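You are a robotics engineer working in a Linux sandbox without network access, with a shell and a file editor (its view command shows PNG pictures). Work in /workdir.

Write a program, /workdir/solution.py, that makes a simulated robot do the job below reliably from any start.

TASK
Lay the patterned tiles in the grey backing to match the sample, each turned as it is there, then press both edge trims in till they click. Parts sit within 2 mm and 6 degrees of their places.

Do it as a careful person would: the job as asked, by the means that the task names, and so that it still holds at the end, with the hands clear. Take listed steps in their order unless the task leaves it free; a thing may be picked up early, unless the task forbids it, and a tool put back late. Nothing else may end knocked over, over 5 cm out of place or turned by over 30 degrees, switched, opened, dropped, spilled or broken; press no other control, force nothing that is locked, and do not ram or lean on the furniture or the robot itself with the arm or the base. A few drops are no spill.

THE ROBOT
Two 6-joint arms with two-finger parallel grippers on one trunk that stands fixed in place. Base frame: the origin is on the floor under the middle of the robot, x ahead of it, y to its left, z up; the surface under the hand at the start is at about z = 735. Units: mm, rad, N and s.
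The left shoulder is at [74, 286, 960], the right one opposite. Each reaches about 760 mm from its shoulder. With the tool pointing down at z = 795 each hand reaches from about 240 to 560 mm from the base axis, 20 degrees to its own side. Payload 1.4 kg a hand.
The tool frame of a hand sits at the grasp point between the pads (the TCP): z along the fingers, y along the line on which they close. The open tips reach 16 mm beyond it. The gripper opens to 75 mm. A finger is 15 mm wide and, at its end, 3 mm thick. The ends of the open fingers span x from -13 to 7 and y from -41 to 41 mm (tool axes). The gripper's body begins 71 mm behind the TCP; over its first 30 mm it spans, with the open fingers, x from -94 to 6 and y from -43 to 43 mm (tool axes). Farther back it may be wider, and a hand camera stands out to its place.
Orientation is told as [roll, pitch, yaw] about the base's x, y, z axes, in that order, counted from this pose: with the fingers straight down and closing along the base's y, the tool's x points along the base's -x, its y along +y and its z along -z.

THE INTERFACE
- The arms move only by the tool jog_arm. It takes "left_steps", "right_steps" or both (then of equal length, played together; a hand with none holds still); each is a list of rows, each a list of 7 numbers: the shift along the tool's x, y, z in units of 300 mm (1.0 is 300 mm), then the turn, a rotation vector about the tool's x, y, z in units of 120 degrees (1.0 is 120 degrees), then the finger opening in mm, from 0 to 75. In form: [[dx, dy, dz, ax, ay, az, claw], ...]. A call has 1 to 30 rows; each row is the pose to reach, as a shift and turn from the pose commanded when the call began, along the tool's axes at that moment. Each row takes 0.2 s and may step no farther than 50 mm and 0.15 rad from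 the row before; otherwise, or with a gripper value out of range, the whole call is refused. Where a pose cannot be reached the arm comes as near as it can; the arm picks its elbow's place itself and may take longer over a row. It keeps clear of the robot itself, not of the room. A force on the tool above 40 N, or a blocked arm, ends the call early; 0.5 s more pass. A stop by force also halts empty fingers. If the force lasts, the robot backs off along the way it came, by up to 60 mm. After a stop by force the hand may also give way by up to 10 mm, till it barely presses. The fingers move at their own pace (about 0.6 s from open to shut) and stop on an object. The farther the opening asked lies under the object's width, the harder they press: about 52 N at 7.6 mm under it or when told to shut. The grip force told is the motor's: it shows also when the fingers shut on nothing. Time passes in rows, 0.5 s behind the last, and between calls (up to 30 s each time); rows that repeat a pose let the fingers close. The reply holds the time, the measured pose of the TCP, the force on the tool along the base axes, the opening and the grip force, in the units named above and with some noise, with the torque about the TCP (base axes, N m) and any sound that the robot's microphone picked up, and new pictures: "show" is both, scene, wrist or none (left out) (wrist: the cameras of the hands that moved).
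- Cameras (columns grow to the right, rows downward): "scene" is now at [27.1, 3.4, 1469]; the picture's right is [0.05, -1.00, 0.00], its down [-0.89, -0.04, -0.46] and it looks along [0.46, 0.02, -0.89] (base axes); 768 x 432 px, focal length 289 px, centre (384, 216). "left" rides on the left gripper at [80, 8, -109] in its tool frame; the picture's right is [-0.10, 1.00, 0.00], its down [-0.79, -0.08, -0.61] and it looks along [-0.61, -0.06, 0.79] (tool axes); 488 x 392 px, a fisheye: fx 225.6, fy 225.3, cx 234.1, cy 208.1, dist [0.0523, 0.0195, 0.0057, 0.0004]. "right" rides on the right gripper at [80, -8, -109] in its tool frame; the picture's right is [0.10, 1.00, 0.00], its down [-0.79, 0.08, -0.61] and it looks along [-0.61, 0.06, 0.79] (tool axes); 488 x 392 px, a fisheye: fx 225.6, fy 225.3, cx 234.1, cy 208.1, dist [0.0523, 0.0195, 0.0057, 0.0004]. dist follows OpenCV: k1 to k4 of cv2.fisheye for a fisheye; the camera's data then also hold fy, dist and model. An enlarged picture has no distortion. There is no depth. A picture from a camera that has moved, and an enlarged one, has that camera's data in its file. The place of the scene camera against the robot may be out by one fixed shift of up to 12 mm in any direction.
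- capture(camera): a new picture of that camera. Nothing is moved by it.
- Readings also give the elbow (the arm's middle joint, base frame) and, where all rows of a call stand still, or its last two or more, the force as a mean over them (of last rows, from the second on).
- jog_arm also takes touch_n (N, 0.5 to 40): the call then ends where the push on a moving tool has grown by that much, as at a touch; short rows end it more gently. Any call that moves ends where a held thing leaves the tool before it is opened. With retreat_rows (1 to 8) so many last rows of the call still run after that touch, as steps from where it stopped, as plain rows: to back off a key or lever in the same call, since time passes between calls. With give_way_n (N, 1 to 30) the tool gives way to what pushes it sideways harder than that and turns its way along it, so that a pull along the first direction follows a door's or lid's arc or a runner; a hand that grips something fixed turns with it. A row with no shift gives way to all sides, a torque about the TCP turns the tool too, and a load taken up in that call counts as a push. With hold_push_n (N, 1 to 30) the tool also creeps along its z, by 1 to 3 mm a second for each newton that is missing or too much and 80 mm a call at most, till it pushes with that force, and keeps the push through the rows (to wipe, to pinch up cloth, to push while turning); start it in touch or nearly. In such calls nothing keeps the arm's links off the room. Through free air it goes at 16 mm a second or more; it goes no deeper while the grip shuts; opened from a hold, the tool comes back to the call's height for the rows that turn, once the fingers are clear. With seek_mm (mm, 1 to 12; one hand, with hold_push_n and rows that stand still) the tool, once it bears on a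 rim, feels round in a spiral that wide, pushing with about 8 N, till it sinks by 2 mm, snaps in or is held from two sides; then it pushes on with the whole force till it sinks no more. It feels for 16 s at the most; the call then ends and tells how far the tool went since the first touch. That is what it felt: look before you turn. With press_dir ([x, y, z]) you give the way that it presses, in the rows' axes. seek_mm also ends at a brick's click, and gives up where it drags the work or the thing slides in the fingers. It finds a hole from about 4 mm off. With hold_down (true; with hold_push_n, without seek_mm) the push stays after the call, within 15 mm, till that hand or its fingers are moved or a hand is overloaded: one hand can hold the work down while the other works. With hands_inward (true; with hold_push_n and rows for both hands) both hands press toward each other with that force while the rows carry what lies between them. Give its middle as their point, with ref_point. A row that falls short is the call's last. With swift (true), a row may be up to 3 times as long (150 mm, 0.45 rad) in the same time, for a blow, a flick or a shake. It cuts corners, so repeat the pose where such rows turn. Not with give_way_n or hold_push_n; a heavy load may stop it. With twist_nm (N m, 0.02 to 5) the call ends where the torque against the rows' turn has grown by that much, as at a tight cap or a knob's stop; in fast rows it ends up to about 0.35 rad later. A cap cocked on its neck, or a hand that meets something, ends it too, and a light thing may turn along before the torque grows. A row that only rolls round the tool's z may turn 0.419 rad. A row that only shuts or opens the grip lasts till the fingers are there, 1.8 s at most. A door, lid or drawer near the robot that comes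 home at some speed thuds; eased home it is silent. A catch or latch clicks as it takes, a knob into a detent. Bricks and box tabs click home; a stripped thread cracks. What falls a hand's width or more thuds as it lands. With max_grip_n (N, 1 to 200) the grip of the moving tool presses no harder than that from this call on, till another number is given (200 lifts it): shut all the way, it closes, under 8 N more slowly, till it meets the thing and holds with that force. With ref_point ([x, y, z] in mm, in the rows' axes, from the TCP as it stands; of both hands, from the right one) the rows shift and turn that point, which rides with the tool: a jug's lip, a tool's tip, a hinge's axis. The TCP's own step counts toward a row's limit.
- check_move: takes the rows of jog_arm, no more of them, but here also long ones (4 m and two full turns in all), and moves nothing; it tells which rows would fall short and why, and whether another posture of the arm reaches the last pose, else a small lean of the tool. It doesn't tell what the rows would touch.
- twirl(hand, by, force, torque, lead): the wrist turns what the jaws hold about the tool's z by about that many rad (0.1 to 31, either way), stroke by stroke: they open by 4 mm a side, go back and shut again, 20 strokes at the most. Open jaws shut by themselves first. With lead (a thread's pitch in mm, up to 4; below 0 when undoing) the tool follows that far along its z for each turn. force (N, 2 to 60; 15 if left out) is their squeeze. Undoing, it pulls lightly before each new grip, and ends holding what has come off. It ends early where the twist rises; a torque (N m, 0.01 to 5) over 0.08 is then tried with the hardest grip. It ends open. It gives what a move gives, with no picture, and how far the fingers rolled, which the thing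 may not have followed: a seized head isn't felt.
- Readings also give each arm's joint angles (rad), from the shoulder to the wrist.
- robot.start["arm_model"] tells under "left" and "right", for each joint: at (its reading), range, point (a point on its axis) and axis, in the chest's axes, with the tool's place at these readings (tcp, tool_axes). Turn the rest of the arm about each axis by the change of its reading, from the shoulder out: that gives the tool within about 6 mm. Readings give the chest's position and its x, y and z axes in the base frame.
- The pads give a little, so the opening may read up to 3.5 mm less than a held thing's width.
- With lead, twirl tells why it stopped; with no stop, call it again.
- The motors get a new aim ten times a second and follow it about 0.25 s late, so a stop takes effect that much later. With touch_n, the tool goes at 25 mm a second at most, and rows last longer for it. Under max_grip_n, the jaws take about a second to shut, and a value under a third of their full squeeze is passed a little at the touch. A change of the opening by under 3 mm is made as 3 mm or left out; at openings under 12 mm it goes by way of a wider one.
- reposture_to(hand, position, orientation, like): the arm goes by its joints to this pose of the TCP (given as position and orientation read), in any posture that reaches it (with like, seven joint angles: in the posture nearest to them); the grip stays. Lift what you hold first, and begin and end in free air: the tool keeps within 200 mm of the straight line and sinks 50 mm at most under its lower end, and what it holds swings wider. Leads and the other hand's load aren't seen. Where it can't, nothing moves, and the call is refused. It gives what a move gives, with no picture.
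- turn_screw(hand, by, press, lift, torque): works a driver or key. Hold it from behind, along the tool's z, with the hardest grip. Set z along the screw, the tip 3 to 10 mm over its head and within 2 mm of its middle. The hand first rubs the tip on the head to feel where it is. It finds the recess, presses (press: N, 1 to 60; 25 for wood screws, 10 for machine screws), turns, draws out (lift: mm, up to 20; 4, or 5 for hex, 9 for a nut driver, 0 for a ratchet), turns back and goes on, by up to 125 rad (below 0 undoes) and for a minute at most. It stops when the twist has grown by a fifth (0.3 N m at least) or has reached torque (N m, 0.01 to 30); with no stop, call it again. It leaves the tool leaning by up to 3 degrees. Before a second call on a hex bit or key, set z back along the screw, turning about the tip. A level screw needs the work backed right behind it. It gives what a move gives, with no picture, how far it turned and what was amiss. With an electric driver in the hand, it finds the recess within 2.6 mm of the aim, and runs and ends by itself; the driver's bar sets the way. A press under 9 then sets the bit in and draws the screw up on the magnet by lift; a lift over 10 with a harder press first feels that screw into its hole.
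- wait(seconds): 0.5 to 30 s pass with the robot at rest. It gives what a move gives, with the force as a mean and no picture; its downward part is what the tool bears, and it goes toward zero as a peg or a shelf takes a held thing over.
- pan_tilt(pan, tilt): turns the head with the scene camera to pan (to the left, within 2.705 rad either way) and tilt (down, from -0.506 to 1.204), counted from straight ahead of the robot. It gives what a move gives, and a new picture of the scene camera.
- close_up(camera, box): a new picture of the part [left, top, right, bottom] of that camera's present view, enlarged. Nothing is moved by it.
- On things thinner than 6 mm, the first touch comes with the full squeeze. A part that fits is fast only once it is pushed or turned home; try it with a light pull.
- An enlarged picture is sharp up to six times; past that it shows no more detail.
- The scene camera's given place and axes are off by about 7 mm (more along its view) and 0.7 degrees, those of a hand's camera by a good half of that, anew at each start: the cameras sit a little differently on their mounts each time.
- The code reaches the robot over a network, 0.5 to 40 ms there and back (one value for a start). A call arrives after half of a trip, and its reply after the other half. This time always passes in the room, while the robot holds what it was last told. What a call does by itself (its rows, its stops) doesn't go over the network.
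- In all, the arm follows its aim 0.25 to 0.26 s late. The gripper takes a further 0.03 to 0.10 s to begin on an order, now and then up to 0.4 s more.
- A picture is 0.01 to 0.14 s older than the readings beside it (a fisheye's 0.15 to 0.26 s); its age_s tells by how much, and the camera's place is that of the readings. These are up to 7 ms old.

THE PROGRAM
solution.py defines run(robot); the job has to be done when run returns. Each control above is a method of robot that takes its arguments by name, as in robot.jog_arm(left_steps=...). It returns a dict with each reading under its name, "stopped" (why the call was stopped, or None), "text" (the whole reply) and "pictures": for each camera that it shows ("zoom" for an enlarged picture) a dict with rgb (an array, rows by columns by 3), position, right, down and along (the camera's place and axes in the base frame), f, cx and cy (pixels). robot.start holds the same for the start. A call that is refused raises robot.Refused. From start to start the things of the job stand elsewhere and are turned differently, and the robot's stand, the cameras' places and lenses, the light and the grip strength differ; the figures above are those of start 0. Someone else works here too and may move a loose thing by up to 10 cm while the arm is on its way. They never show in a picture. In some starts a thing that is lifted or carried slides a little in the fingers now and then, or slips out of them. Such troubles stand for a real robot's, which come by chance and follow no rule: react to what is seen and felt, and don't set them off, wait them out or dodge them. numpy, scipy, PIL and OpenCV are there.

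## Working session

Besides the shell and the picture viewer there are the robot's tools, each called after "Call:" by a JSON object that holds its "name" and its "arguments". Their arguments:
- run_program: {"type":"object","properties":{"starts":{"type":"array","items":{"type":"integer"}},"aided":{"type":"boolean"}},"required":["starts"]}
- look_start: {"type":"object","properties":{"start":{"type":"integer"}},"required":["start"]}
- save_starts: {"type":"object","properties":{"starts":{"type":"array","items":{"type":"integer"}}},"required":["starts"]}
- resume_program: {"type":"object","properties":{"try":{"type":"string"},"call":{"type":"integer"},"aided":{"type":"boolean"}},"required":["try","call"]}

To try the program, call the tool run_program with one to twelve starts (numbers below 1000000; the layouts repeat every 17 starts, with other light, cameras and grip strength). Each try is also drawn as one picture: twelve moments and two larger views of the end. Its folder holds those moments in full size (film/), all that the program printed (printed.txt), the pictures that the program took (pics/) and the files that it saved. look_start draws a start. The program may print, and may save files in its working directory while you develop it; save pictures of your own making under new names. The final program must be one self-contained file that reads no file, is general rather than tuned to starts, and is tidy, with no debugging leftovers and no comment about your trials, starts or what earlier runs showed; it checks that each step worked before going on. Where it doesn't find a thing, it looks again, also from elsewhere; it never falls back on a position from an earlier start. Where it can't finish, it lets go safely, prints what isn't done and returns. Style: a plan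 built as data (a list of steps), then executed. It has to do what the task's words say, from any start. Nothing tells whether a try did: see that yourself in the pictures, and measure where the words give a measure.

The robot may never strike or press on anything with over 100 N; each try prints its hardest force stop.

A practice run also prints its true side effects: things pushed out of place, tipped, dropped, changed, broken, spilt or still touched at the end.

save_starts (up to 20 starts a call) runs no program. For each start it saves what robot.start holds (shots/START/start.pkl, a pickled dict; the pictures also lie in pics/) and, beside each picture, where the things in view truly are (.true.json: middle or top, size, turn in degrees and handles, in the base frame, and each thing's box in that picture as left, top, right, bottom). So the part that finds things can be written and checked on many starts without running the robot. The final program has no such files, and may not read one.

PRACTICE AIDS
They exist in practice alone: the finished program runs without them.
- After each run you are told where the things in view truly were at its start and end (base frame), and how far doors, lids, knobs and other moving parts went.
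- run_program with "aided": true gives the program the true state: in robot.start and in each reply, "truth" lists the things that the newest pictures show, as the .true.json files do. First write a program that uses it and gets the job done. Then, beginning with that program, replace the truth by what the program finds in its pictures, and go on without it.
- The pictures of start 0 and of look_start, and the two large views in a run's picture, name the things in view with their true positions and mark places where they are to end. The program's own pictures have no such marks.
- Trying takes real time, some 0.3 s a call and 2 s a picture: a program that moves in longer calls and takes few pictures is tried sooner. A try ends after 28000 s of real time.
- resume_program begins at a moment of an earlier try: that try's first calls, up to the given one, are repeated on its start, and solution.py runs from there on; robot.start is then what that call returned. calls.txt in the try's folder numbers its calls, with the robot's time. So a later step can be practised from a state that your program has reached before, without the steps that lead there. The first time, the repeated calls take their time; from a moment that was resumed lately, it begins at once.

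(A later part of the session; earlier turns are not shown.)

Call:
{"name": "run_program", "arguments": {"starts": [29,30,31,32,33,34,35,36,37,38,39,40], "aided": true}}

```text
start 29: the program ran to its end; ended at 585 s after 456 calls; force stops 0; side effects: none; picture: runs/017_start29/film.png
truly, at the start (base frame, mm): yellow patterned tile middle [385.0, -100.0, 759.0], turned 87.0 degrees; blue patterned tile middle [295.0, 350.0, 759.0], turned -93.0 degrees; green patterned tile middle [340.0, 440.0, 759.0], turned 177.0 degrees; blue patterned tile middle [340.0, -190.0, 759.0], turned -177.0 degrees; yellow patterned tile middle [385.0, 350.0, 759.0], turned -90.0 degrees; blue patterned tile middle [295.0, -100.0, 759.0], turned 3.0 degrees; yellow patterned tile middle [430.0, -190.0, 759.0], turned -93.0 degrees; green patterned tile middle [475.0, -100.0, 759.0], turned -180.0 degrees; yellow patterned tile middle [475.0, 350.0, 759.0], turned 93.0 degrees; blue patterned tile middle [430.0, 440.0, 759.0], turned 90.0 degrees; aluminium edge trim middle [495.0, 125.0, 757.0], turned -90.0 degrees; aluminium edge trim middle [540.0, 125.0, 757.0], turned -90.0 degrees; grey tile backing middle [365.0, 125.0, 758.0], turned -90.0 degrees; tiling kit board middle [465.0, 125.0, 745.0], turned -90.0 degrees; finished border sample middle [660.0, 125.0, 830.0], turned -90.0 degrees; orange work t-shirt middle [360.0, -504.0, 776.0], its own corners (two of the hem, then the upper outer ends) [[224.0, -460.0, 737.0], [360.0, -486.0, 736.0], [274.0, -581.0, 738.0], [290.0, -425.0, 736.0]], the middle of its top edge [499.0, -513.0, 744.0], 13% lying open
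truly, at the end (base frame, mm): yellow patterned tile middle [338.0, 71.0, 769.0], turned 90.0 degrees; blue patterned tile middle [338.0, 233.0, 769.0], turned 90.0 degrees; green patterned tile middle [392.0, 125.0, 769.0], turned -90.0 degrees; blue patterned tile middle [338.0, 17.0, 769.0], turned -180.0 degrees; yellow patterned tile middle [392.0, 233.0, 769.0], turned 0.0 degrees; blue patterned tile middle [392.0, 179.0, 769.0], turned -90.0 degrees; yellow patterned tile middle [392.0, 17.0, 769.0], turned -90.0 degrees; green patterned tile middle [338.0, 125.0, 769.0], turned 90.0 degrees; yellow patterned tile middle [338.0, 179.0, 769.0], turned -180.0 degrees; blue patterned tile middle [392.0, 71.0, 769.0], turned 0.0 degrees; aluminium edge trim middle [429.0, 125.0, 769.0], turned -90.0 degrees; aluminium edge trim middle [301.0, 125.0, 769.0], turned -90.0 degrees; orange work t-shirt middle [360.0, -504.0, 776.0], its own corners (two of the hem, then the upper outer ends) [[224.0, -460.0, 737.0], [360.0, -486.0, 736.0], [274.0, -581.0, 738.0], [290.0, -425.0, 736.0]], the middle of its top edge [499.0, -513.0, 744.0], 13% lying open; grey tile backing middle [365.0, 125.0, 758.0], turned -90.0 degrees; tiling kit board middle [465.0, 125.0, 745.0], turned -90.0 degrees
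456 585 The tiles are laid and both trims have clicked home.

start 30: the program ran to its end; ended at 535 s after 422 calls; force stops 0; side effects: none; picture: runs/017_start30/film.png
truly, at the start (base frame, mm): yellow patterned tile middle [335.0, -100.0, 759.0], turned 87.0 degrees; blue patterned tile middle [245.0, 350.0, 759.0], turned -93.0 degrees; green patterned tile middle [290.0, 440.0, 759.0], turned 177.0 degrees; blue patterned tile middle [290.0, -190.0, 759.0], turned -177.0 degrees; yellow patterned tile middle [335.0, 350.0, 759.0], turned -90.0 degrees; blue patterned tile middle [245.0, -100.0, 759.0], turned 3.0 degrees; yellow patterned tile middle [380.0, -190.0, 759.0], turned -93.0 degrees; green patterned tile middle [425.0, -100.0, 759.0], turned -180.0 degrees; yellow patterned tile middle [425.0, 350.0, 759.0], turned 93.0 degrees; blue patterned tile middle [380.0, 440.0, 759.0], turned 90.0 degrees; aluminium edge trim middle [445.0, 125.0, 757.0], turned -90.0 degrees; aluminium edge trim middle [490.0, 125.0, 757.0], turned -90.0 degrees; grey tile backing middle [315.0, 125.0, 758.0], turned -90.0 degrees; tiling kit board middle [415.0, 125.0, 745.0], turned -90.0 degrees; finished border sample middle [610.0, 125.0, 830.0], turned -90.0 degrees; orange work t-shirt middle [310.0, -504.0, 776.0], its own corners (two of the hem, then the upper outer ends) [[174.0, -460.0, 737.0], [310.0, -486.0, 736.0], [224.0, -581.0, 738.0], [240.0, -425.0, 736.0]], the middle of its top edge [449.0, -513.0, 744.0], 13% lying open
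truly, at the end (base frame, mm): yellow patterned tile middle [288.0, 71.0, 769.0], turned 90.0 degrees; blue patterned tile middle [289.0, 233.0, 769.0], turned 90.0 degrees; green patterned tile middle [342.0, 125.0, 769.0], turned -90.0 degrees; blue patterned tile middle [288.0, 17.0, 769.0], turned -180.0 degrees; yellow patterned tile middle [289.0, 179.0, 769.0], turned 180.0 degrees; blue patterned tile middle [342.0, 179.0, 769.0], turned -90.0 degrees; yellow patterned tile middle [342.0, 17.0, 769.0], turned -91.0 degrees; green patterned tile middle [288.0, 125.0, 769.0], turned 90.0 degrees; yellow patterned tile middle [342.0, 233.0, 769.0], turned 0.0 degrees; blue patterned tile middle [342.0, 71.0, 769.0], turned 0.0 degrees; aluminium edge trim middle [379.0, 125.0, 769.0], turned -90.0 degrees; aluminium edge trim middle [251.0, 125.0, 769.0], turned -90.0 degrees; orange work t-shirt middle [310.0, -504.0, 776.0], its own corners (two of the hem, then the upper outer ends) [[174.0, -460.0, 737.0], [310.0, -486.0, 736.0], [224.0, -581.0, 738.0], [240.0, -425.0, 736.0]], the middle of its top edge [449.0, -513.0, 744.0], 13% lying open; grey tile backing middle [315.0, 125.0, 758.0], turned -90.0 degrees; tiling kit board middle [415.0, 125.0, 745.0], turned -90.0 degrees
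422 536 The tiles are laid and both trims have clicked home.

start 31: the program ran to its end; ended at 770 s after 614 calls; force stops 0; side effects: none; picture: runs/017_start31/film.png
truly, at the start (base frame, mm): yellow patterned tile middle [335.0, -100.0, 759.0], turned 87.0 degrees; blue patterned tile middle [245.0, 350.0, 759.0], turned -93.0 degrees; green patterned tile middle [290.0, 440.0, 759.0], turned 177.0 degrees; blue patterned tile middle [290.0, -190.0, 759.0], turned -177.0 degrees; yellow patterned tile middle [335.0, 350.0, 759.0], turned -90.0 degrees; blue patterned tile middle [245.0, -100.0, 759.0], turned 3.0 degrees; yellow patterned tile middle [380.0, -190.0, 759.0], turned -93.0 degrees; green patterned tile middle [425.0, -100.0, 759.0], turned -180.0 degrees; yellow patterned tile middle [425.0, 350.0, 759.0], turned 93.0 degrees; blue patterned tile middle [380.0, 440.0, 759.0], turned 90.0 degrees; aluminium edge trim middle [445.0, 125.0, 757.0], turned -90.0 degrees; aluminium edge trim middle [490.0, 125.0, 757.0], turned -90.0 degrees; grey tile backing middle [315.0, 125.0, 758.0], turned -90.0 degrees; tiling kit board middle [415.0, 125.0, 745.0], turned -90.0 degrees; finished border sample middle [610.0, 125.0, 830.0], turned -90.0 degrees
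truly, at the end (base frame, mm): yellow patterned tile middle [289.0, 72.0, 769.0], turned 90.0 degrees; blue patterned tile middle [288.0, 234.0, 769.0], turned 90.0 degrees; green patterned tile middle [342.0, 125.0, 769.0], turned -90.0 degrees; blue patterned tile middle [288.0, 18.0, 769.0], turned 180.0 degrees; yellow patterned tile middle [289.0, 179.0, 769.0], turned 180.0 degrees; blue patterned tile middle [342.0, 71.0, 769.0], turned 0.0 degrees; yellow patterned tile middle [342.0, 18.0, 769.0], turned -90.0 degrees; green patterned tile middle [288.0, 126.0, 769.0], turned 90.0 degrees; yellow patterned tile middle [342.0, 234.0, 769.0], turned 0.0 degrees; blue patterned tile middle [342.0, 180.0, 769.0], turned -90.0 degrees; aluminium edge trim middle [379.0, 126.0, 769.0], turned -90.0 degrees; aluminium edge trim middle [251.0, 126.0, 769.0], turned -90.0 degrees; orange work t-shirt middle [310.0, -504.0, 776.0], its own corners (two of the hem, then the upper outer ends) [[174.0, -460.0, 737.0], [310.0, -486.0, 736.0], [224.0, -581.0, 738.0], [240.0, -425.0, 736.0]], the middle of its top edge [449.0, -513.0, 744.0], 13% lying open; grey tile backing middle [315.0, 126.0, 758.0], turned -90.0 degrees; tiling kit board middle [415.0, 125.0, 745.0], turned -90.0 degrees
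376 494 press the near trim into its slot: the trim did not go into its slot
409 525 press the near trim into its slot: the trim did not go into its slot
442 557 press the near trim into its slot: the trim did not go into its slot
507 625 make the near trim click: the right arm stopped: out of reach
526 646 make the near trim click: the right arm stopped: out of reach
555 692 press the far trim into its slot: the trim is not where it was
614 770 The tiles are laid and both trims have clicked home.

start 32: the program ran to its end; ended at 563 s after 441 calls; force stops 0; side effects: none; picture: runs/017_start32/film.png
truly, at the start (base frame, mm): yellow patterned tile middle [335.0, -100.0, 759.0], turned 87.0 degrees; blue patterned tile middle [245.0, 350.0, 759.0], turned -93.0 degrees; green patterned tile middle [290.0, 440.0, 759.0], turned 177.0 degrees; blue patterned tile middle [290.0, -190.0, 759.0], turned -177.0 degrees; yellow patterned tile middle [335.0, 350.0, 759.0], turned -90.0 degrees; blue patterned tile middle [245.0, -100.0, 759.0], turned 3.0 degrees; yellow patterned tile middle [380.0, -190.0, 759.0], turned -93.0 degrees; green patterned tile middle [425.0, -100.0, 759.0], turned -180.0 degrees; yellow patterned tile middle [425.0, 350.0, 759.0], turned 93.0 degrees; blue patterned tile middle [380.0, 440.0, 759.0], turned 90.0 degrees; aluminium edge trim middle [445.0, 125.0, 757.0], turned -90.0 degrees; aluminium edge trim middle [490.0, 125.0, 757.0], turned -90.0 degrees; grey tile backing middle [315.0, 125.0, 758.0], turned -90.0 degrees; tiling kit board middle [415.0, 125.0, 745.0], turned -90.0 degrees; finished border sample middle [610.0, 125.0, 830.0], turned -90.0 degrees; orange work t-shirt middle [310.0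, -504.0, 776.0], its own corners (two of the hem, then the upper outer ends) [[174.0, -460.0, 737.0], [310.0, -486.0, 736.0], [224.0, -581.0, 738.0], [240.0, -425.0, 736.0]], the middle of its top edge [449.0, -513.0, 744.0], 13% lying open
truly, at the end (base frame, mm): yellow patterned tile middle [288.0, 71.0, 769.0], turned 90.0 degrees; blue patterned tile middle [288.0, 17.0, 769.0], turned 180.0 degrees; green patterned tile middle [342.0, 125.0, 769.0], turned -90.0 degrees; blue patterned tile middle [342.0, 71.0, 769.0], turned 0.0 degrees; yellow patterned tile middle [289.0, 179.0, 769.0], turned 180.0 degrees; blue patterned tile middle [288.0, 233.0, 769.0], turned 90.0 degrees; yellow patterned tile middle [342.0, 17.0, 769.0], turned -90.0 degrees; green patterned tile middle [288.0, 125.0, 769.0], turned 90.0 degrees; yellow patterned tile middle [342.0, 233.0, 769.0], turned 0.0 degrees; blue patterned tile middle [342.0, 179.0, 769.0], turned -90.0 degrees; aluminium edge trim middle [251.0, 125.0, 769.0], turned -90.0 degrees; aluminium edge trim middle [379.0, 125.0, 769.0], turned -90.0 degrees; orange work t-shirt middle [310.0, -504.0, 776.0], its own corners (two of the hem, then the upper outer ends) [[174.0, -460.0, 737.0], [310.0, -486.0, 736.0], [224.0, -581.0, 738.0], [240.0, -425.0, 736.0]], the middle of its top edge [449.0, -513.0, 744.0], 13% lying open; grey tile backing middle [315.0, 125.0, 758.0], turned -90.0 degrees; tiling kit board middle [415.0, 125.0, 745.0], turned -90.0 degrees
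441 563 The tiles are laid and both trims have clicked home.

start 33: the program ran to its end; ended at 500 s after 395 calls; force stops 0; side effects: none; picture: runs/017_start33/film.png
truly, at the start (base frame, mm): yellow patterned tile middle [335.0, -100.0, 759.0], turned 87.0 degrees; blue patterned tile middle [245.0, 350.0, 759.0], turned -93.0 degrees; green patterned tile middle [290.0, 440.0, 759.0], turned 177.0 degrees; blue patterned tile middle [290.0, -190.0, 759.0], turned -177.0 degrees; yellow patterned tile middle [335.0, 350.0, 759.0], turned -90.0 degrees; blue patterned tile middle [245.0, -100.0, 759.0], turned 3.0 degrees; yellow patterned tile middle [380.0, -190.0, 759.0], turned -93.0 degrees; green patterned tile middle [425.0, -100.0, 759.0], turned -180.0 degrees; yellow patterned tile middle [425.0, 350.0, 759.0], turned 93.0 degrees; blue patterned tile middle [380.0, 440.0, 759.0], turned 90.0 degrees; aluminium edge trim middle [445.0, 125.0, 757.0], turned -90.0 degrees; aluminium edge trim middle [490.0, 125.0, 757.0], turned -90.0 degrees; grey tile backing middle [315.0, 125.0, 758.0], turned -90.0 degrees; tiling kit board middle [415.0, 125.0, 745.0], turned -90.0 degrees; finished border sample middle [610.0, 125.0, 830.0], turned -90.0 degrees
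truly, at the end (base frame, mm): yellow patterned tile middle [288.0, 71.0, 769.0], turned 90.0 degrees; blue patterned tile middle [342.0, 71.0, 769.0], turned 0.0 degrees; green patterned tile middle [342.0, 125.0, 769.0], turned -90.0 degrees; blue patterned tile middle [288.0, 17.0, 769.0], turned 180.0 degrees; yellow patterned tile middle [342.0, 233.0, 769.0], turned -1.0 degrees; blue patterned tile middle [288.0, 233.0, 769.0], turned 90.0 degrees; yellow patterned tile middle [342.0, 17.0, 769.0], turned -90.0 degrees; green patterned tile middle [288.0, 125.0, 769.0], turned 90.0 degrees; yellow patterned tile middle [288.0, 179.0, 769.0], turned -180.0 degrees; blue patterned tile middle [342.0, 179.0, 769.0], turned -90.0 degrees; aluminium edge trim middle [445.0, 125.0, 757.0], turned -90.0 degrees; aluminium edge trim middle [490.0, 125.0, 757.0], turned -90.0 degrees; orange work t-shirt middle [310.0, -504.0, 776.0], its own corners (two of the hem, then the upper outer ends) [[174.0, -460.0, 737.0], [310.0, -486.0, 736.0], [224.0, -581.0, 738.0], [240.0, -425.0, 736.0]], the middle of its top edge [449.0, -513.0, 744.0], 13% lying open; grey tile backing middle [315.0, 125.0, 758.0], turned -90.0 degrees; tiling kit board middle [415.0, 125.0, 745.0], turned -90.0 degrees
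227 301 lay the tile in row 1, column 4: the left arm stopped: stopped in row 10 (left hand): the held thing left the tool; the commanded pose is now the measured one
370 471 press the near trim into its slot: no arm can reach to carry a trim
373 474 press the near trim into its slot: no arm can reach to carry a trim
376 478 press the near trim into its slot: no arm can reach to carry a trim
379 481 press the near trim into its slot: no arm can reach to carry a trim
382 484 press the near trim into its slot: no arm can reach to carry a trim
385 487 press the near trim into its slot: no arm can reach to carry a trim
388 490 press the near trim into its slot: no arm can reach to carry a trim
391 493 press the near trim into its slot: no arm can reach to carry a trim
395 500 Not done: press the near trim into its slot; make the near trim click; press the far trim into its slot; make the far trim click; check the finished panel

start 34: the program ran to its end; ended at 88 s after 56 calls; force stops 0; side effects: none; picture: runs/017_start34/film.png
truly, at the start (base frame, mm): yellow patterned tile middle [435.0, -200.0, 759.0], turned 87.0 degrees; blue patterned tile middle [345.0, 250.0, 759.0], turned -93.0 degrees; green patterned tile middle [390.0, 340.0, 759.0], turned 177.0 degrees; blue patterned tile middle [390.0, -290.0, 759.0], turned -177.0 degrees; yellow patterned tile middle [435.0, 250.0, 759.0], turned -90.0 degrees; blue patterned tile middle [345.0, -200.0, 759.0], turned 3.0 degrees; yellow patterned tile middle [480.0, -290.0, 759.0], turned -93.0 degrees; green patterned tile middle [525.0, -200.0, 759.0], turned -180.0 degrees; yellow patterned tile middle [525.0, 250.0, 759.0], turned 93.0 degrees; blue patterned tile middle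 [480.0, 340.0, 759.0], turned 90.0 degrees; aluminium edge trim middle [270.0, 0.0, 757.0], turned -74.0 degrees; aluminium edge trim middle [591.0, -30.0, 757.0], turned -92.0 degrees; grey tile backing middle [415.0, 25.0, 758.0], turned -90.0 degrees; tiling kit board middle [515.0, 25.0, 745.0], turned -90.0 degrees
truly, at the end (base frame, mm): yellow patterned tile middle [435.0, -200.0, 759.0], turned 87.0 degrees; blue patterned tile middle [345.0, 250.0, 759.0], turned -93.0 degrees; green patterned tile middle [390.0, 340.0, 759.0], turned 177.0 degrees; blue patterned tile middle [390.0, -290.0, 759.0], turned -177.0 degrees; yellow patterned tile middle [435.0, 250.0, 759.0], turned -90.0 degrees; blue patterned tile middle [345.0, -200.0, 759.0], turned 3.0 degrees; yellow patterned tile middle [480.0, -290.0, 759.0], turned -93.0 degrees; green patterned tile middle [525.0, -200.0, 759.0], turned -180.0 degrees; yellow patterned tile middle [525.0, 250.0, 759.0], turned 93.0 degrees; blue patterned tile middle [480.0, 340.0, 759.0], turned 90.0 degrees; aluminium edge trim middle [270.0, 0.0, 757.0], turned -74.0 degrees; aluminium edge trim middle [591.0, -30.0, 757.0], turned -92.0 degrees; orange work t-shirt middle [410.0, -604.0, 776.0], its own corners (two of the hem, then the upper outer ends) [[274.0, -560.0, 737.0], [410.0, -586.0, 736.0], [324.0, -681.0, 738.0], [340.0, -525.0, 736.0]], the middle of its top edge [549.0, -613.0, 744.0], 13% lying open
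25 40 find the backing with the left camera: the left camera does not find the backing
52 82 find the backing with the left camera: the left camera does not find the backing
56 88 Not done: find the backing with the left camera; read the sample; survey the left side; find the backing with the right camera; survey the right side; find all parts; lay the tile in row 1, column 1; lay the tile in row 2, column 1; lay the tile in row 1, column 2; lay the tile in row 2, column 2; lay the tile in row 1, column 3; lay the tile in row 2, column 3; lay the tile in row 1, column 4; lay the tile in row 2, column 4; lay the tile in row 1, column 5; lay the tile in row 2, column 5; check the tiles; press the near trim into its slot; make the near trim click; press the far trim into its slot; make the far trim click; check the finished panel

start 35: the program ran to its end; ended at 595 s after 491 calls; force stops 0; side effects: none; picture: runs/017_start35/film.png
truly, at the start (base frame, mm): yellow patterned tile middle [385.0, -150.0, 759.0], turned 87.0 degrees; blue patterned tile middle [295.0, 300.0, 759.0], turned -93.0 degrees; green patterned tile middle [340.0, 390.0, 759.0], turned 177.0 degrees; blue patterned tile middle [340.0, -240.0, 759.0], turned -177.0 degrees; yellow patterned tile middle [385.0, 300.0, 759.0], turned -90.0 degrees; blue patterned tile middle [295.0, -150.0, 759.0], turned 3.0 degrees; yellow patterned tile middle [430.0, -240.0, 759.0], turned -93.0 degrees; green patterned tile middle [475.0, -150.0, 759.0], turned 180.0 degrees; yellow patterned tile middle [475.0, 300.0, 759.0], turned 93.0 degrees; blue patterned tile middle [430.0, 390.0, 759.0], turned 90.0 degrees; aluminium edge trim middle [223.0, -37.0, 757.0], turned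 -94.0 degrees; aluminium edge trim middle [554.0, -101.0, 757.0], turned 79.0 degrees; grey tile backing middle [365.0, 75.0, 758.0], turned -90.0 degrees; tiling kit board middle [465.0, 75.0, 745.0], turned -90.0 degrees; finished border sample middle [660.0, 75.0, 830.0], turned -90.0 degrees
truly, at the end (base frame, mm): yellow patterned tile middle [339.0, 21.0, 769.0], turned 90.0 degrees; blue patterned tile middle [338.0, 183.0, 769.0], turned 90.0 degrees; green patterned tile middle [392.0, 75.0, 769.0], turned -90.0 degrees; blue patterned tile middle [338.0, -33.0, 769.0], turned -180.0 degrees; yellow patterned tile middle [338.0, 129.0, 769.0], turned -180.0 degrees; blue patterned tile middle [392.0, 22.0, 769.0], turned 0.0 degrees; yellow patterned tile middle [392.0, -33.0, 769.0], turned -90.0 degrees; green patterned tile middle [338.0, 75.0, 769.0], turned 90.0 degrees; yellow patterned tile middle [392.0, 183.0, 769.0], turned 0.0 degrees; blue patterned tile middle [392.0, 129.0, 769.0], turned -90.0 degrees; aluminium edge trim middle [429.0, 75.0, 769.0], turned -90.0 degrees; aluminium edge trim middle [301.0, 75.0, 769.0], turned 90.0 degrees; orange work t-shirt middle [360.0, -554.0, 776.0], its own corners (two of the hem, then the upper outer ends) [[224.0, -510.0, 737.0], [360.0, -536.0, 736.0], [274.0, -631.0, 738.0], [290.0, -475.0, 736.0]], the middle of its top edge [499.0, -563.0, 744.0], 13% lying open
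447 535 press the far trim into its slot: the trim did not go into its slot
491 595 The tiles are laid and both trims have clicked home.

start 36: the program ran to its end; ended at 583 s after 499 calls; force stops 0; side effects: none; picture: runs/017_start36/film.png
truly, at the start (base frame, mm): yellow patterned tile middle [435.0, -100.0, 759.0], turned 87.0 degrees; blue patterned tile middle [345.0, 350.0, 759.0], turned -93.0 degrees; green patterned tile middle [390.0, 440.0, 759.0], turned 177.0 degrees; blue patterned tile middle [390.0, -190.0, 759.0], turned -177.0 degrees; yellow patterned tile middle [435.0, 350.0, 759.0], turned -90.0 degrees; blue patterned tile middle [345.0, -100.0, 759.0], turned 3.0 degrees; yellow patterned tile middle [480.0, -190.0, 759.0], turned -93.0 degrees; green patterned tile middle [525.0, -100.0, 759.0], turned -180.0 degrees; yellow patterned tile middle [525.0, 350.0, 759.0], turned 93.0 degrees; blue patterned tile middle [480.0, 440.0, 759.0], turned 90.0 degrees; aluminium edge trim middle [252.0, -24.0, 757.0], turned -91.0 degrees; aluminium edge trim middle [548.0, 76.0, 757.0], turned -94.0 degrees; grey tile backing middle [415.0, 125.0, 758.0], turned -90.0 degrees; tiling kit board middle [515.0, 125.0, 745.0], turned -90.0 degrees; finished border sample middle [710.0, 125.0, 830.0], turned -90.0 degrees
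truly, at the end (base frame, mm): yellow patterned tile middle [388.0, 71.0, 769.0], turned 90.0 degrees; blue patterned tile middle [442.0, 71.0, 769.0], turned 0.0 degrees; green patterned tile middle [442.0, 125.0, 769.0], turned -90.0 degrees; blue patterned tile middle [388.0, 17.0, 769.0], turned -180.0 degrees; yellow patterned tile middle [442.0, 233.0, 769.0], turned 0.0 degrees; blue patterned tile middle [442.0, 179.0, 769.0], turned -90.0 degrees; yellow patterned tile middle [442.0, 17.0, 769.0], turned -90.0 degrees; green patterned tile middle [388.0, 124.0, 769.0], turned 90.0 degrees; yellow patterned tile middle [388.0, 179.0, 769.0], turned 180.0 degrees; blue patterned tile middle [388.0, 233.0, 769.0], turned 90.0 degrees; aluminium edge trim middle [351.0, 125.0, 769.0], turned -90.0 degrees; aluminium edge trim middle [479.0, 125.0, 769.0], turned -90.0 degrees; orange work t-shirt middle [410.0, -504.0, 776.0], its own corners (two of the hem, then the upper outer ends) [[274.0, -460.0, 737.0], [410.0, -486.0, 736.0], [324.0, -581.0, 738.0], [340.0, -425.0, 736.0]], the middle of its top edge [549.0, -513.0, 744.0], 13% lying open; grey tile backing middle [415.0, 125.0, 758.0], turned -90.0 degrees
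499 583 The tiles are laid and both trims have clicked home.

start 37: the program ran to its end; ended at 634 s after 527 calls; force stops 0; side effects: none; picture: runs/017_start37/film.png
truly, at the start (base frame, mm): yellow patterned tile middle [485.0, -100.0, 759.0], turned 87.0 degrees; blue patterned tile middle [395.0, 350.0, 759.0], turned -93.0 degrees; green patterned tile middle [440.0, 440.0, 759.0], turned 177.0 degrees; blue patterned tile middle [440.0, -190.0, 759.0], turned -177.0 degrees; yellow patterned tile middle [485.0, 350.0, 759.0], turned -90.0 degrees; blue patterned tile middle [395.0, -100.0, 759.0], turned 3.0 degrees; yellow patterned tile middle [530.0, -190.0, 759.0], turned -93.0 degrees; green patterned tile middle [575.0, -100.0, 759.0], turned -180.0 degrees; yellow patterned tile middle [575.0, 350.0, 759.0], turned 93.0 degrees; blue patterned tile middle [530.0, 440.0, 759.0], turned 90.0 degrees; aluminium edge trim middle [595.0, 125.0, 757.0], turned -90.0 degrees; aluminium edge trim middle [659.0, 100.0, 757.0], turned -89.0 degrees; grey tile backing middle [465.0, 125.0, 758.0], turned -90.0 degrees; tiling kit board middle [565.0, 125.0, 745.0], turned -90.0 degrees; orange work t-shirt middle [460.0, -504.0, 776.0], its own corners (two of the hem, then the upper outer ends) [[324.0, -460.0, 737.0], [460.0, -486.0, 736.0], [374.0, -581.0, 738.0], [390.0, -425.0, 736.0]], the middle of its top edge [599.0, -513.0, 744.0], 13% lying open
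truly, at the end (base frame, mm): yellow patterned tile middle [438.0, 71.0, 769.0], turned 90.0 degrees; blue patterned tile middle [492.0, 179.0, 769.0], turned -90.0 degrees; green patterned tile middle [438.0, 125.0, 769.0], turned 90.0 degrees; blue patterned tile middle [438.0, 16.0, 769.0], turned 180.0 degrees; yellow patterned tile middle [492.0, 233.0, 769.0], turned 0.0 degrees; blue patterned tile middle [492.0, 71.0, 769.0], turned 0.0 degrees; yellow patterned tile middle [492.0, 17.0, 769.0], turned -90.0 degrees; green patterned tile middle [492.0, 124.0, 769.0], turned -90.0 degrees; yellow patterned tile middle [438.0, 179.0, 769.0], turned 180.0 degrees; blue patterned tile middle [438.0, 233.0, 769.0], turned 90.0 degrees; aluminium edge trim middle [401.0, 125.0, 769.0], turned -90.0 degrees; aluminium edge trim middle [529.0, 125.0, 769.0], turned -90.0 degrees; orange work t-shirt middle [460.0, -504.0, 776.0], its own corners (two of the hem, then the upper outer ends) [[324.0, -460.0, 737.0], [460.0, -486.0, 736.0], [374.0, -581.0, 738.0], [390.0, -425.0, 736.0]], the middle of its top edge [599.0, -513.0, 744.0], 13% lying open; grey tile backing middle [465.0, 125.0, 758.0], turned -90.0 degrees
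527 634 The tiles are laid and both trims have clicked home.

start 38: the program ran to its end; ended at 576 s after 482 calls; force stops 0; side effects: none; picture: runs/017_start38/film.png
truly, at the start (base frame, mm): yellow patterned tile middle [435.0, -200.0, 759.0], turned 87.0 degrees; blue patterned tile middle [345.0, 250.0, 759.0], turned -93.0 degrees; green patterned tile middle [390.0, 340.0, 759.0], turned 177.0 degrees; blue patterned tile middle [390.0, -290.0, 759.0], turned -177.0 degrees; yellow patterned tile middle [435.0, 250.0, 759.0], turned -90.0 degrees; blue patterned tile middle [345.0, -200.0, 759.0], turned 3.0 degrees; yellow patterned tile middle [480.0, -290.0, 759.0], turned -93.0 degrees; green patterned tile middle [525.0, -200.0, 759.0], turned -180.0 degrees; yellow patterned tile middle [525.0, 250.0, 759.0], turned 93.0 degrees; blue patterned tile middle [480.0, 340.0, 759.0], turned 90.0 degrees; aluminium edge trim middle [545.0, 25.0, 757.0], turned -90.0 degrees; aluminium edge trim middle [608.0, -144.0, 757.0], turned -92.0 degrees; grey tile backing middle [415.0, 25.0, 758.0], turned -90.0 degrees; tiling kit board middle [515.0, 25.0, 745.0], turned -90.0 degrees; orange work t-shirt middle [410.0, -604.0, 776.0], its own corners (two of the hem, then the upper outer ends) [[274.0, -560.0, 737.0], [410.0, -586.0, 736.0], [324.0, -681.0, 738.0], [340.0, -525.0, 736.0]], the middle of its top edge [549.0, -613.0, 744.0], 13% lying open
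truly, at the end (base frame, mm): yellow patterned tile middle [388.0, -29.0, 769.0], turned 90.0 degrees; blue patterned tile middle [442.0, 79.0, 769.0], turned -90.0 degrees; green patterned tile middle [442.0, 25.0, 769.0], turned -90.0 degrees; blue patterned tile middle [388.0, -83.0, 769.0], turned -180.0 degrees; yellow patterned tile middle [388.0, 79.0, 769.0], turned 180.0 degrees; blue patterned tile middle [442.0, -29.0, 769.0], turned 0.0 degrees; yellow patterned tile middle [442.0, -83.0, 769.0], turned -90.0 degrees; green patterned tile middle [388.0, 25.0, 769.0], turned 90.0 degrees; yellow patterned tile middle [442.0, 133.0, 769.0], turned 0.0 degrees; blue patterned tile middle [388.0, 133.0, 769.0], turned 90.0 degrees; aluminium edge trim middle [351.0, 25.0, 769.0], turned -90.0 degrees; aluminium edge trim middle [479.0, 25.0, 769.0], turned -90.0 degrees; orange work t-shirt middle [410.0, -604.0, 776.0], its own corners (two of the hem, then the upper outer ends) [[274.0, -560.0, 737.0], [410.0, -586.0, 736.0], [324.0, -681.0, 738.0], [340.0, -525.0, 736.0]], the middle of its top edge [549.0, -613.0, 744.0], 13% lying open
482 576 The tiles are laid and both trims have clicked home.

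start 39: the program ran to its end; ended at 1656 s after 1004 calls; force stops 0; side effects: none; picture: runs/017_start39/film.png
truly, at the start (base frame, mm): yellow patterned tile middle [485.0, -200.0, 759.0], turned 87.0 degrees; blue patterned tile middle [395.0, 250.0, 759.0], turned -93.0 degrees; green patterned tile middle [440.0, 340.0, 759.0], turned 177.0 degrees; blue patterned tile middle [440.0, -290.0, 759.0], turned -177.0 degrees; yellow patterned tile middle [485.0, 250.0, 759.0], turned -90.0 degrees; blue patterned tile middle [395.0, -200.0, 759.0], turned 3.0 degrees; yellow patterned tile middle [530.0, -290.0, 759.0], turned -93.0 degrees; green patterned tile middle [575.0, -200.0, 759.0], turned -180.0 degrees; yellow patterned tile middle [575.0, 250.0, 759.0], turned 93.0 degrees; blue patterned tile middle [530.0, 340.0, 759.0], turned 90.0 degrees; aluminium edge trim middle [595.0, 25.0, 757.0], turned -90.0 degrees; aluminium edge trim middle [640.0, 25.0, 757.0], turned -90.0 degrees; grey tile backing middle [465.0, 25.0, 758.0], turned -90.0 degrees; tiling kit board middle [565.0, 25.0, 745.0], turned -90.0 degrees
truly, at the end (base frame, mm): yellow patterned tile middle [438.0, -29.0, 769.0], turned 90.0 degrees; blue patterned tile middle [492.0, 79.0, 769.0], turned -90.0 degrees; green patterned tile middle [438.0, 25.0, 769.0], turned 91.0 degrees; blue patterned tile middle [492.0, -29.0, 769.0], turned 0.0 degrees; yellow patterned tile middle [439.0, 79.0, 769.0], turned 180.0 degrees; blue patterned tile middle [438.0, -83.0, 769.0], turned 180.0 degrees; yellow patterned tile middle [492.0, -83.0, 769.0], turned -90.0 degrees; green patterned tile middle [492.0, 25.0, 769.0], turned -91.0 degrees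; yellow patterned tile middle [492.0, 133.0, 769.0], turned 0.0 degrees; blue patterned tile middle [438.0, 133.0, 769.0], turned 90.0 degrees; aluminium edge trim middle [434.0, 29.0, 783.0], turned -84.0 degrees; aluminium edge trim middle [401.0, 25.0, 769.0], turned -90.0 degrees; orange work t-shirt middle [460.0, -604.0, 776.0], its own corners (two of the hem, then the upper outer ends) [[324.0, -560.0, 737.0], [460.0, -586.0, 736.0], [374.0, -681.0, 738.0], [390.0, -525.0, 736.0]], the middle of its top edge [599.0, -613.0, 744.0], 13% lying open
44 85 lay the tile in row 1, column 1: the right arm stopped: stopped in row 6 (right hand): the held thing left the tool; the commanded pose is now the measured one
467 570 press the near trim into its slot: the left arm stopped: stopped in row 10 (left hand): the held thing left the tool; the commanded pose is now the measured one
629 864 press the far trim into its slot: no arm can reach to carry a trim
682 975 press the far trim into its slot: no arm can reach to carry a trim
735 1086 press the far trim into its slot: no arm can reach to carry a trim
788 1198 press the far trim into its slot: no arm can reach to carry a trim
841 1311 press the far trim into its slot: no arm can reach to carry a trim
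894 1424 press the far trim into its slot: no arm can reach to carry a trim
947 1536 press the far trim into its slot: no arm can reach to carry a trim
1000 1647 press the far trim into its slot: no arm can reach to carry a trim
1004 1656 Not done: press the far trim into its slot; make the far trim click; check the finished panel

start 40: the program ran to its end; ended at 657 s after 513 calls; force stops 0; side effects: none; picture: runs/017_start40/film.png
truly, at the start (base frame, mm): yellow patterned tile middle [485.0, -100.0, 759.0], turned 87.0 degrees; blue patterned tile middle [395.0, 350.0, 759.0], turned -93.0 degrees; green patterned tile middle [440.0, 440.0, 759.0], turned 177.0 degrees; blue patterned tile middle [440.0, -190.0, 759.0], turned -177.0 degrees; yellow patterned tile middle [485.0, 350.0, 759.0], turned -90.0 degrees; blue patterned tile middle [395.0, -100.0, 759.0], turned 3.0 degrees; yellow patterned tile middle [530.0, -190.0, 759.0], turned -93.0 degrees; green patterned tile middle [575.0, -100.0, 759.0], turned -180.0 degrees; yellow patterned tile middle [575.0, 350.0, 759.0], turned 93.0 degrees; blue patterned tile middle [530.0, 440.0, 759.0], turned 90.0 degrees; aluminium edge trim middle [595.0, 125.0, 757.0], turned -90.0 degrees; aluminium edge trim middle [640.0, 125.0, 757.0], turned -90.0 degrees; grey tile backing middle [465.0, 125.0, 758.0], turned -90.0 degrees; tiling kit board middle [565.0, 125.0, 745.0], turned -90.0 degrees
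truly, at the end (base frame, mm): yellow patterned tile middle [438.0, 71.0, 769.0], turned 90.0 degrees; blue patterned tile middle [438.0, 233.0, 769.0], turned 90.0 degrees; green patterned tile middle [438.0, 125.0, 769.0], turned 90.0 degrees; blue patterned tile middle [438.0, 17.0, 769.0], turned 180.0 degrees; yellow patterned tile middle [492.0, 233.0, 769.0], turned 0.0 degrees; blue patterned tile middle [492.0, 71.0, 769.0], turned 0.0 degrees; yellow patterned tile middle [492.0, 17.0, 769.0], turned -90.0 degrees; green patterned tile middle [492.0, 125.0, 769.0], turned -90.0 degrees; yellow patterned tile middle [438.0, 179.0, 769.0], turned 180.0 degrees; blue patterned tile middle [492.0, 179.0, 769.0], turned -90.0 degrees; aluminium edge trim middle [401.0, 125.0, 769.0], turned -90.0 degrees; aluminium edge trim middle [529.0, 125.0, 769.0], turned -90.0 degrees; orange work t-shirt middle [460.0, -504.0, 776.0], its own corners (two of the hem, then the upper outer ends) [[324.0, -460.0, 737.0], [460.0, -486.0, 736.0], [374.0, -581.0, 738.0], [390.0, -425.0, 736.0]], the middle of its top edge [599.0, -513.0, 744.0], 13% lying open; grey tile backing middle [465.0, 125.0, 758.0], turned -90.0 degrees
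361 469 lay the tile in row 2, column 5: the left arm stopped: stopped in row 7 (left hand): the held thing left the tool; the commanded pose is now the measured one
513 657 The tiles are laid and both trims have clicked home.
```

```bash
cd /workdir && cp solution.py dev/solution_017.py; echo == 34; cut -c1-200 runs/017_start34/log.txt | head -20; echo == 33; grep -n "parts\|sample" runs/017_start33/log.txt | cut -c1-420; sed -n '/row 1, column 4/,/row 2, column 4/p' runs/017_start33/log.txt | cut -c1-200; echo == 39;  sed -n '/STEP press the near/,$p' runs/017_start39/log.txt | cut -c1-200 | head -80
```

```text
== 34
   0     0 STEP find the backing with the left camera
   2     6       TRUTH finished border sample [710.  25. 830.] -90.0 0
   3     6 fingers left False [  80.5    8.  -110. ]
   5     8 fingers left False [  80.5    8.  -110. ]
   7    11 fingers left False [  80.5    8.  -110. ]
   9    15 fingers left False [  80.5    8.  -110. ]
  11    18 fingers left False [  80.5    8.  -110. ]
  13    21 fingers left False [  80.5    8.  -110. ]
  15    23 fingers left False [  80.5    8.  -110. ]
  17    28 fingers left False [  80.5    8.  -110. ]
  19    31 fingers left False [  80.5    8.  -110. ]
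  21    33 fingers left False [  80.5    8.  -110. ]
  23    36 fingers left False [  80.5    8.  -110. ]
  25    40 fingers left False [  80.5    8.  -110. ]
  25    40 !! find the backing with the left camera: the left camera does not find the backing
  25    40  recover
  30    47 fingers left False [  80.5    8.  -110. ]
  32    49 fingers left False [  80.5    8.  -110. ]
  34    52 fingers left False [  80.5    8.  -110. ]
  36    56 fingers left False [  80.5    8.  -110. ]
== 33
3:   4     6 STEP read the sample
28:  30    68 STEP find all parts
 216   283 STEP lay the tile in row 1, column 4
 216   283  take yellow [ 20. 224.  -1.] left pitch 0 cell 3 False
 219   290     tile 0.99 y0 0.98 [-5.1 -1.3 -0.9 -0.1  0.9  0.4]  F [ 0.5 -0.7  1. ]
 221   292     tile 1.00 y0 0.98 [ 0.2 -0.4  0.2 -0.1  0.   0.1]  F [0.3 0.3 0.7]
 223   293     tile 0.92 y0 0.98 [ 0.2  0.   0.   0.1 -0.   0. ]  F [-0.2 -0.7  0.3]
 223   293   close
 225   298   held gap 49.2 F [-0.6  0.3 -0.6]
 227   301    jog left F [-1.6  0.8 -1.1] gap 40.5 ['stopped in row 10 (left hand): the held thing left the tool; the commanded pose is now the measured one']
 227   301       TRUTH yellow patterned tile [314. 272. 771.] -134.0 12
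 227   301 !! lay the tile in row 1, column 4: the left arm stopped: stopped in row 10 (left hand): the held thing left the tool; the commanded pose is now the measured one
 227   301  recover
 233   309     kit 0.94 n825 [-0.2  2.3 -1.5  0.3  0.2  0.2] 
 233   309   scan left [ -5. 122. 137.] missing {} loose 6
 233   309  take yellow [ -1. 148.  11.] left pitch 10 cell 9 False
 235   314     tile 1.00 b2 0.84 [-1.1 -3.5 -0.1 -0.3 -0.3  0.1]  F [ 0.  -1.4  0.7]
 237   315     tile 0.99 b2 0.84 [ 0.3 -0.1  0.2  0.1  0.5  0.2]  F [ 0.  -0.7  0.9]
 241   318     tile 0.94 b2 0.84 [ 0.4  0.3  0.3  0.2 -0.5 -0.1]  F [-0.3 -0.9  0.1]
 246   322     tile 0.88 y0 0.92 [-0.4 -0.  -0.2  0.1  0.3  0.1]  F [ 0.2 -0.9 -0.7]
 246   322   close
 248   326   held gap 49.2 F [-0.7 -0.4 -1.3]
 251   334     heldtile 0.99 [-0.  -0.6 -2.  -5.2  0.1 -0. ]
 252   334     kit 0.98 n483 [-0.8 -1.2 -0.2  0.2  0.1 -0.2] 
 257   339     heldtile 0.99 [-0.   0.1 -0.1  0.1  0.   0. ]
 258   339     kit 0.97 n438 [ 0.5  0.7  0.4 -0.1 -0.1  0.1] 
 258   339       miss [-0.7 -0.6 -0.8  0.2 -0.  -0.3] xy 0.88
 261   341     heldtile 0.99 [-0.  0. -0. -0.  0.  0.]
 262   341     kit 0.96 n439 [ 0.5  0.5  0.3 -0.   0.   0.2] 
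 262   341       miss [-0.  -0.5 -0.   0.1 -0.2 -0.2] xy 0.56
 263   342       TRUTH yellow patterned tile [342. 233. 769.] -1.0 0
 263   342   let go
 266   345     kit 0.96 n503 [ 0.4 -0.2  0.2  0.1  0.1 -0. ] 
 267   345     tile 1.00 y0 0.92 [-0.2  0.3  0.3 -0.3  0.1 -0.4]  F [-0.7  0.7 -0.6]
 267   345       miss [-0.2  0.3  0.3 -0.3  0.1 -0.4] xy 0.47
 267   345  take yellow [109. 225.   0.] left pitch 0 cell 3 False
 270   355     tile 1.00 y0 0.92 [ 4.9 -1.5 -1.8 -0.2 -0.9  0.2]  F [ 0.2 -0.5 -0.1]
 272   357     tile 1.00 y0 0.92 [-0.   0.2  0.2 -0.3  0.1  0.1]  F [-0.1  0.5  0.7]
 277   361     tile 0.95 y0 0.92 [-1.9 -0.1  0.7 -0.  -0.  -0.2]  F [ 3.9 -0.3 -1.4]
 277   361   close
 279   365   held gap 49.2 F [-0.1 -0.3 -1. ]
 282   371     heldtile 1.00 [1.5 0.1 0.4 0.4 0.1 0.2]
 283   371     kit 0.95 n624 [-1.3 -0.1  0.2  0.1  0.2  0.1] 
 291   379     heldtile 0.98 [-0.   0.   0.   0.1 -0.   0.2]
 292   379     kit 0.95 n571 [-0.1  0.3  0.1 -0.1 -0.   0.1] 
 292   379       miss [-0.3  0.2  0.2 -0.2 -0.1  0.2] xy 0.37
 293   380       TRUTH yellow patterned tile [288. 179. 769.] -180.0 0
 293   380   let go
 296   383     kit 0.97 n674 [-1.5 -0.1  0.3  0.2  0.2 -0. ] 
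 297   383     tile 1.00 y0 0.92 [-0.4 -0.7  0.   0.1  0.2  0.3]  F [-0.7  1.1 -1.4]
 297   383       miss [-0.4 -0.7  0.   0.1  0.2  0.3] xy 0.79
 297   383 STEP lay the tile in row 2, column 4
== 39
 451   545 STEP press the near trim into its slot
 451   545  take trim [129.  15.   3.] left head -1 lean [-12.7  19.8] off 39
 453   552     kit 0.99 n384 [ 2.3  1.2  0.1  0.2 -0.5  0. ] 
 453   552     trim 0.89 [  0.7 -14.1  -0.    0.    0.    1.1]
 456   556    jog left F [-7.1  2.8  1.3] gap 26.9 []
 458   558     kit 0.96 n315 [ 1.5 -0.9  0.3 -0.  -0.3 -0. ] 
 458   558     trim 0.67 [ 0.6 -0.7  0.   0.   0.  -0.2]
 462   562   close
 464   566   held gap 10.1 F [ 2.  -0.5 -2. ]
 465   566   held trim 0.68 [  0.   39.4  -6.8 -20.1   0. ]
 467   570    jog left F [ 3.1 -1.6 -0.3] gap 0.0 ['stopped in row 10 (left hand): the held thing left the tool; the commanded pose is now the measured one']
 467   570 !! press the near trim into its slot: the left arm stopped: stopped in row 10 (left hand): the held thing left the tool; the commanded pose is now the measured one
 467   570  recover
 472   578     kit 0.81 n507 [-0.4  0.3 -0.3 -0.   0.2  0.2] 
 472   578   scan left [-66.  43. 137.] missing {'trim': 1} loose 1
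 474   583     kit 0.92 n621 [-1.1  0.3  0.3  0.  -0.2 -0.1] 
 474   583   scan left [-66.  40. 138.] missing {'trim': 1} loose 1
 476   590     kit 0.83 n598 [ 0.6 -0.8 -0.6  0.   0.   0.3] 
 476   590   scan left [-65.  42. 138.] missing {'trim': 1} loose 1
 478   597     kit 0.91 n529 [-1.2 -0.1  0.3 -0.1 -0.1 -0.4] 
 478   597   scan left [-129.   59.  151.] missing {'trim': 1} loose 1
 480   601     kit 0.87 n203 [ 0.8  6.5 -0.8  0.4 -0.1  0.5] 
 480   601   scan left [-129.  290.  152.] missing {'trim': 1} loose 1
 482   605     kit 0.91 n695 [-1.1  0.2  0.   0.1 -0.2 -0.1] 
 482   605   scan left [-16.  71. 151.] missing {'trim': 1} loose 1
 484   609     kit 0.91 n301 [ 1.4  6.8 -1.6  0.9 -0.5  0.3] 
 484   609   scan left [ 11. 288. 150.] missing {'trim': 1} loose 1
 486   613     kit 0.93 n631 [-1.8  0.4 -1.2  0.3 -0.  -0.1] 
 486   613   scan left [  9. 114. 148.] missing {'trim': 1} loose 1
 488   616     kit 0.99 n262 [ 1.5  5.7 -1.7  0.7 -0.2  0.1] 
 488   616   scan left [ 53. 283. 147.] missing {'trim': 1} loose 1
 490   622     kit 0.83 n429 [-1.1 -1.8 -0.2 -0.   0.3 -0.1] 
 490   622   scan left [-129.   61.  150.] missing {'trim': 1} loose 1
 492   626     kit 0.83 n438 [ 0.8  3.2 -2.9  0.2  0.6  0.2] 
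 492   626   scan left [-131.  289.  150.] missing {'trim': 1} loose 1
 494   630     kit 0.91 n669 [-1.8 -1.8 -0.4  0.   0.  -0.1] 
 494   630   scan left [-22.  76. 150.] missing {'trim': 1} loose 1
 496   634     kit 0.94 n540 [ 0.8  2.  -2.8  0.2  0.1  0.1] 
 496   634   scan left [ 11. 291. 150.] missing {'trim': 1} loose 1
 498   638     kit 0.92 n701 [-0.7 -1.7 -0.6 -0.   0.1  0.1] 
 498   638   scan left [ -0. 118. 151.] missing {'trim': 1} loose 1
 500   641     kit 0.93 n532 [ 0.8  2.  -2.6  0.2 -0.1  0.1] 
 500   641   scan left [ 16. 285. 147.] missing {'trim': 1} loose 1
 503   652     kit 0.88 n517 [-0.8 -1.4 -1.4  0.1 -0.3  0.2] 
 503   652   scan right [-129.  -61.  152.] missing {'trim': 1} loose 1
 505   656     kit 0.93 n181 [  0.3 -10.3   1.1  -1.8  -0.1  -0.7] 
 505   656   scan right [-128. -287.  152.] missing {'trim': 1} loose 1
 507   660     kit 0.93 n684 [-0.6 -0.4 -0.5 -0.3 -0.   0.2] 
 507   660   scan right [-39. -89. 150.] missing {'trim': 1} loose 1
 509   664     kit 0.90 n238 [ 1.7 -4.9 -3.1 -0.8 -0.2 -0.3] 
 509   664   scan right [  10. -287.  151.] missing {'trim': 1} loose 1
 511   667     kit 0.87 n555 [-0.9 -1.  -0.9 -0.4  0.2  0.1] 
 511   667   scan right [ -10. -134.  150.] missing {'trim': 1} loose 1
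 513   671     kit 0.98 n210 [ 2.2 -5.2 -1.2 -0.3  0.1 -0.1] 
 513   671   scan right [  47. -294.  152.] missing {'trim': 1} loose 1
 515   676     kit 0.77 n391 [-1.9  0.8 -0.8  0.5  0.   0.4] 
 515   676   scan right [-131.  -60.  149.] missing {'trim': 1} loose 1
 517   680     kit 0.84 n463 [-1.8 -3.4 -0.9 -0.3  0.4 -0.1] 
 517   680   scan right [-127. -289.  150.] missing {'trim': 1} loose 1
 519   684     kit 0.85 n604 [-1.6  0.5 -0.1  0.2 -0.1  0.3] 
 519   684   scan right [-39. -92. 152.] missing {'trim': 1} loose 1
 521   688     kit 0.88 n596 [-0.5 -2.5 -1.6 -0.3  0.2 -0.1] 
 521   688   scan right [  13. -288.  152.] missing {'trim': 1} loose 1
 523   691     kit 0.92 n679 [-2.   0.7 -0.3  0.   0.2  0.1] 
 523   691   scan right [ -19. -139.  145.] missing {'trim': 1} loose 1
 525   695     kit 0.82 n543 [ 0.4 -2.9 -1.7 -0.4 -0.1 -0.1] 
 525   695   scan right [  21. -298.  152.] missing {'trim': 1} loose 1
 525   695  take trim [173.  -0.   3.] left head -0 lean [-21.8  19.7] off 39
 529   707     kit 0.87 n206 [ 2.2 -1.2  0.5  0.1 -0.6 -0.3] 
 529   707     trim 0.75 [ 0.6  1.4 -0.  -0.   0.   0.5]
 531   710    jog left F [ 7.2 -3.1 -1.5] gap 27.1 []
 533   711     kit 0.77 n186 [ 3.9  0.9  1.1  0.1 -0.8  0. ] 
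 533   711     trim 0.87 [-0.7 -0.7  0.   0.   0.  -0. ]
 537   716   close
 539   720   held gap 9.8 F [-0.2  0.  -1.3]
 540   720   held trim 0.87 [ -0.1  39.4  -6.1 -20.    0. ]
 543   725     kit 0.87 n411 [-0.7 -0.8 -0.4 -0.1  0.3 -0. ] 
 551   734    jog left F [-2.6  1.9  6.4] gap 9.8 []
 552   734     kit 0.85 n366 [ 0.3  0.3 -0.9 -0.   0.  -0. ] 
 553   736   levelled [ -0.1  39.4  -5.3 -20.    0.1]
```

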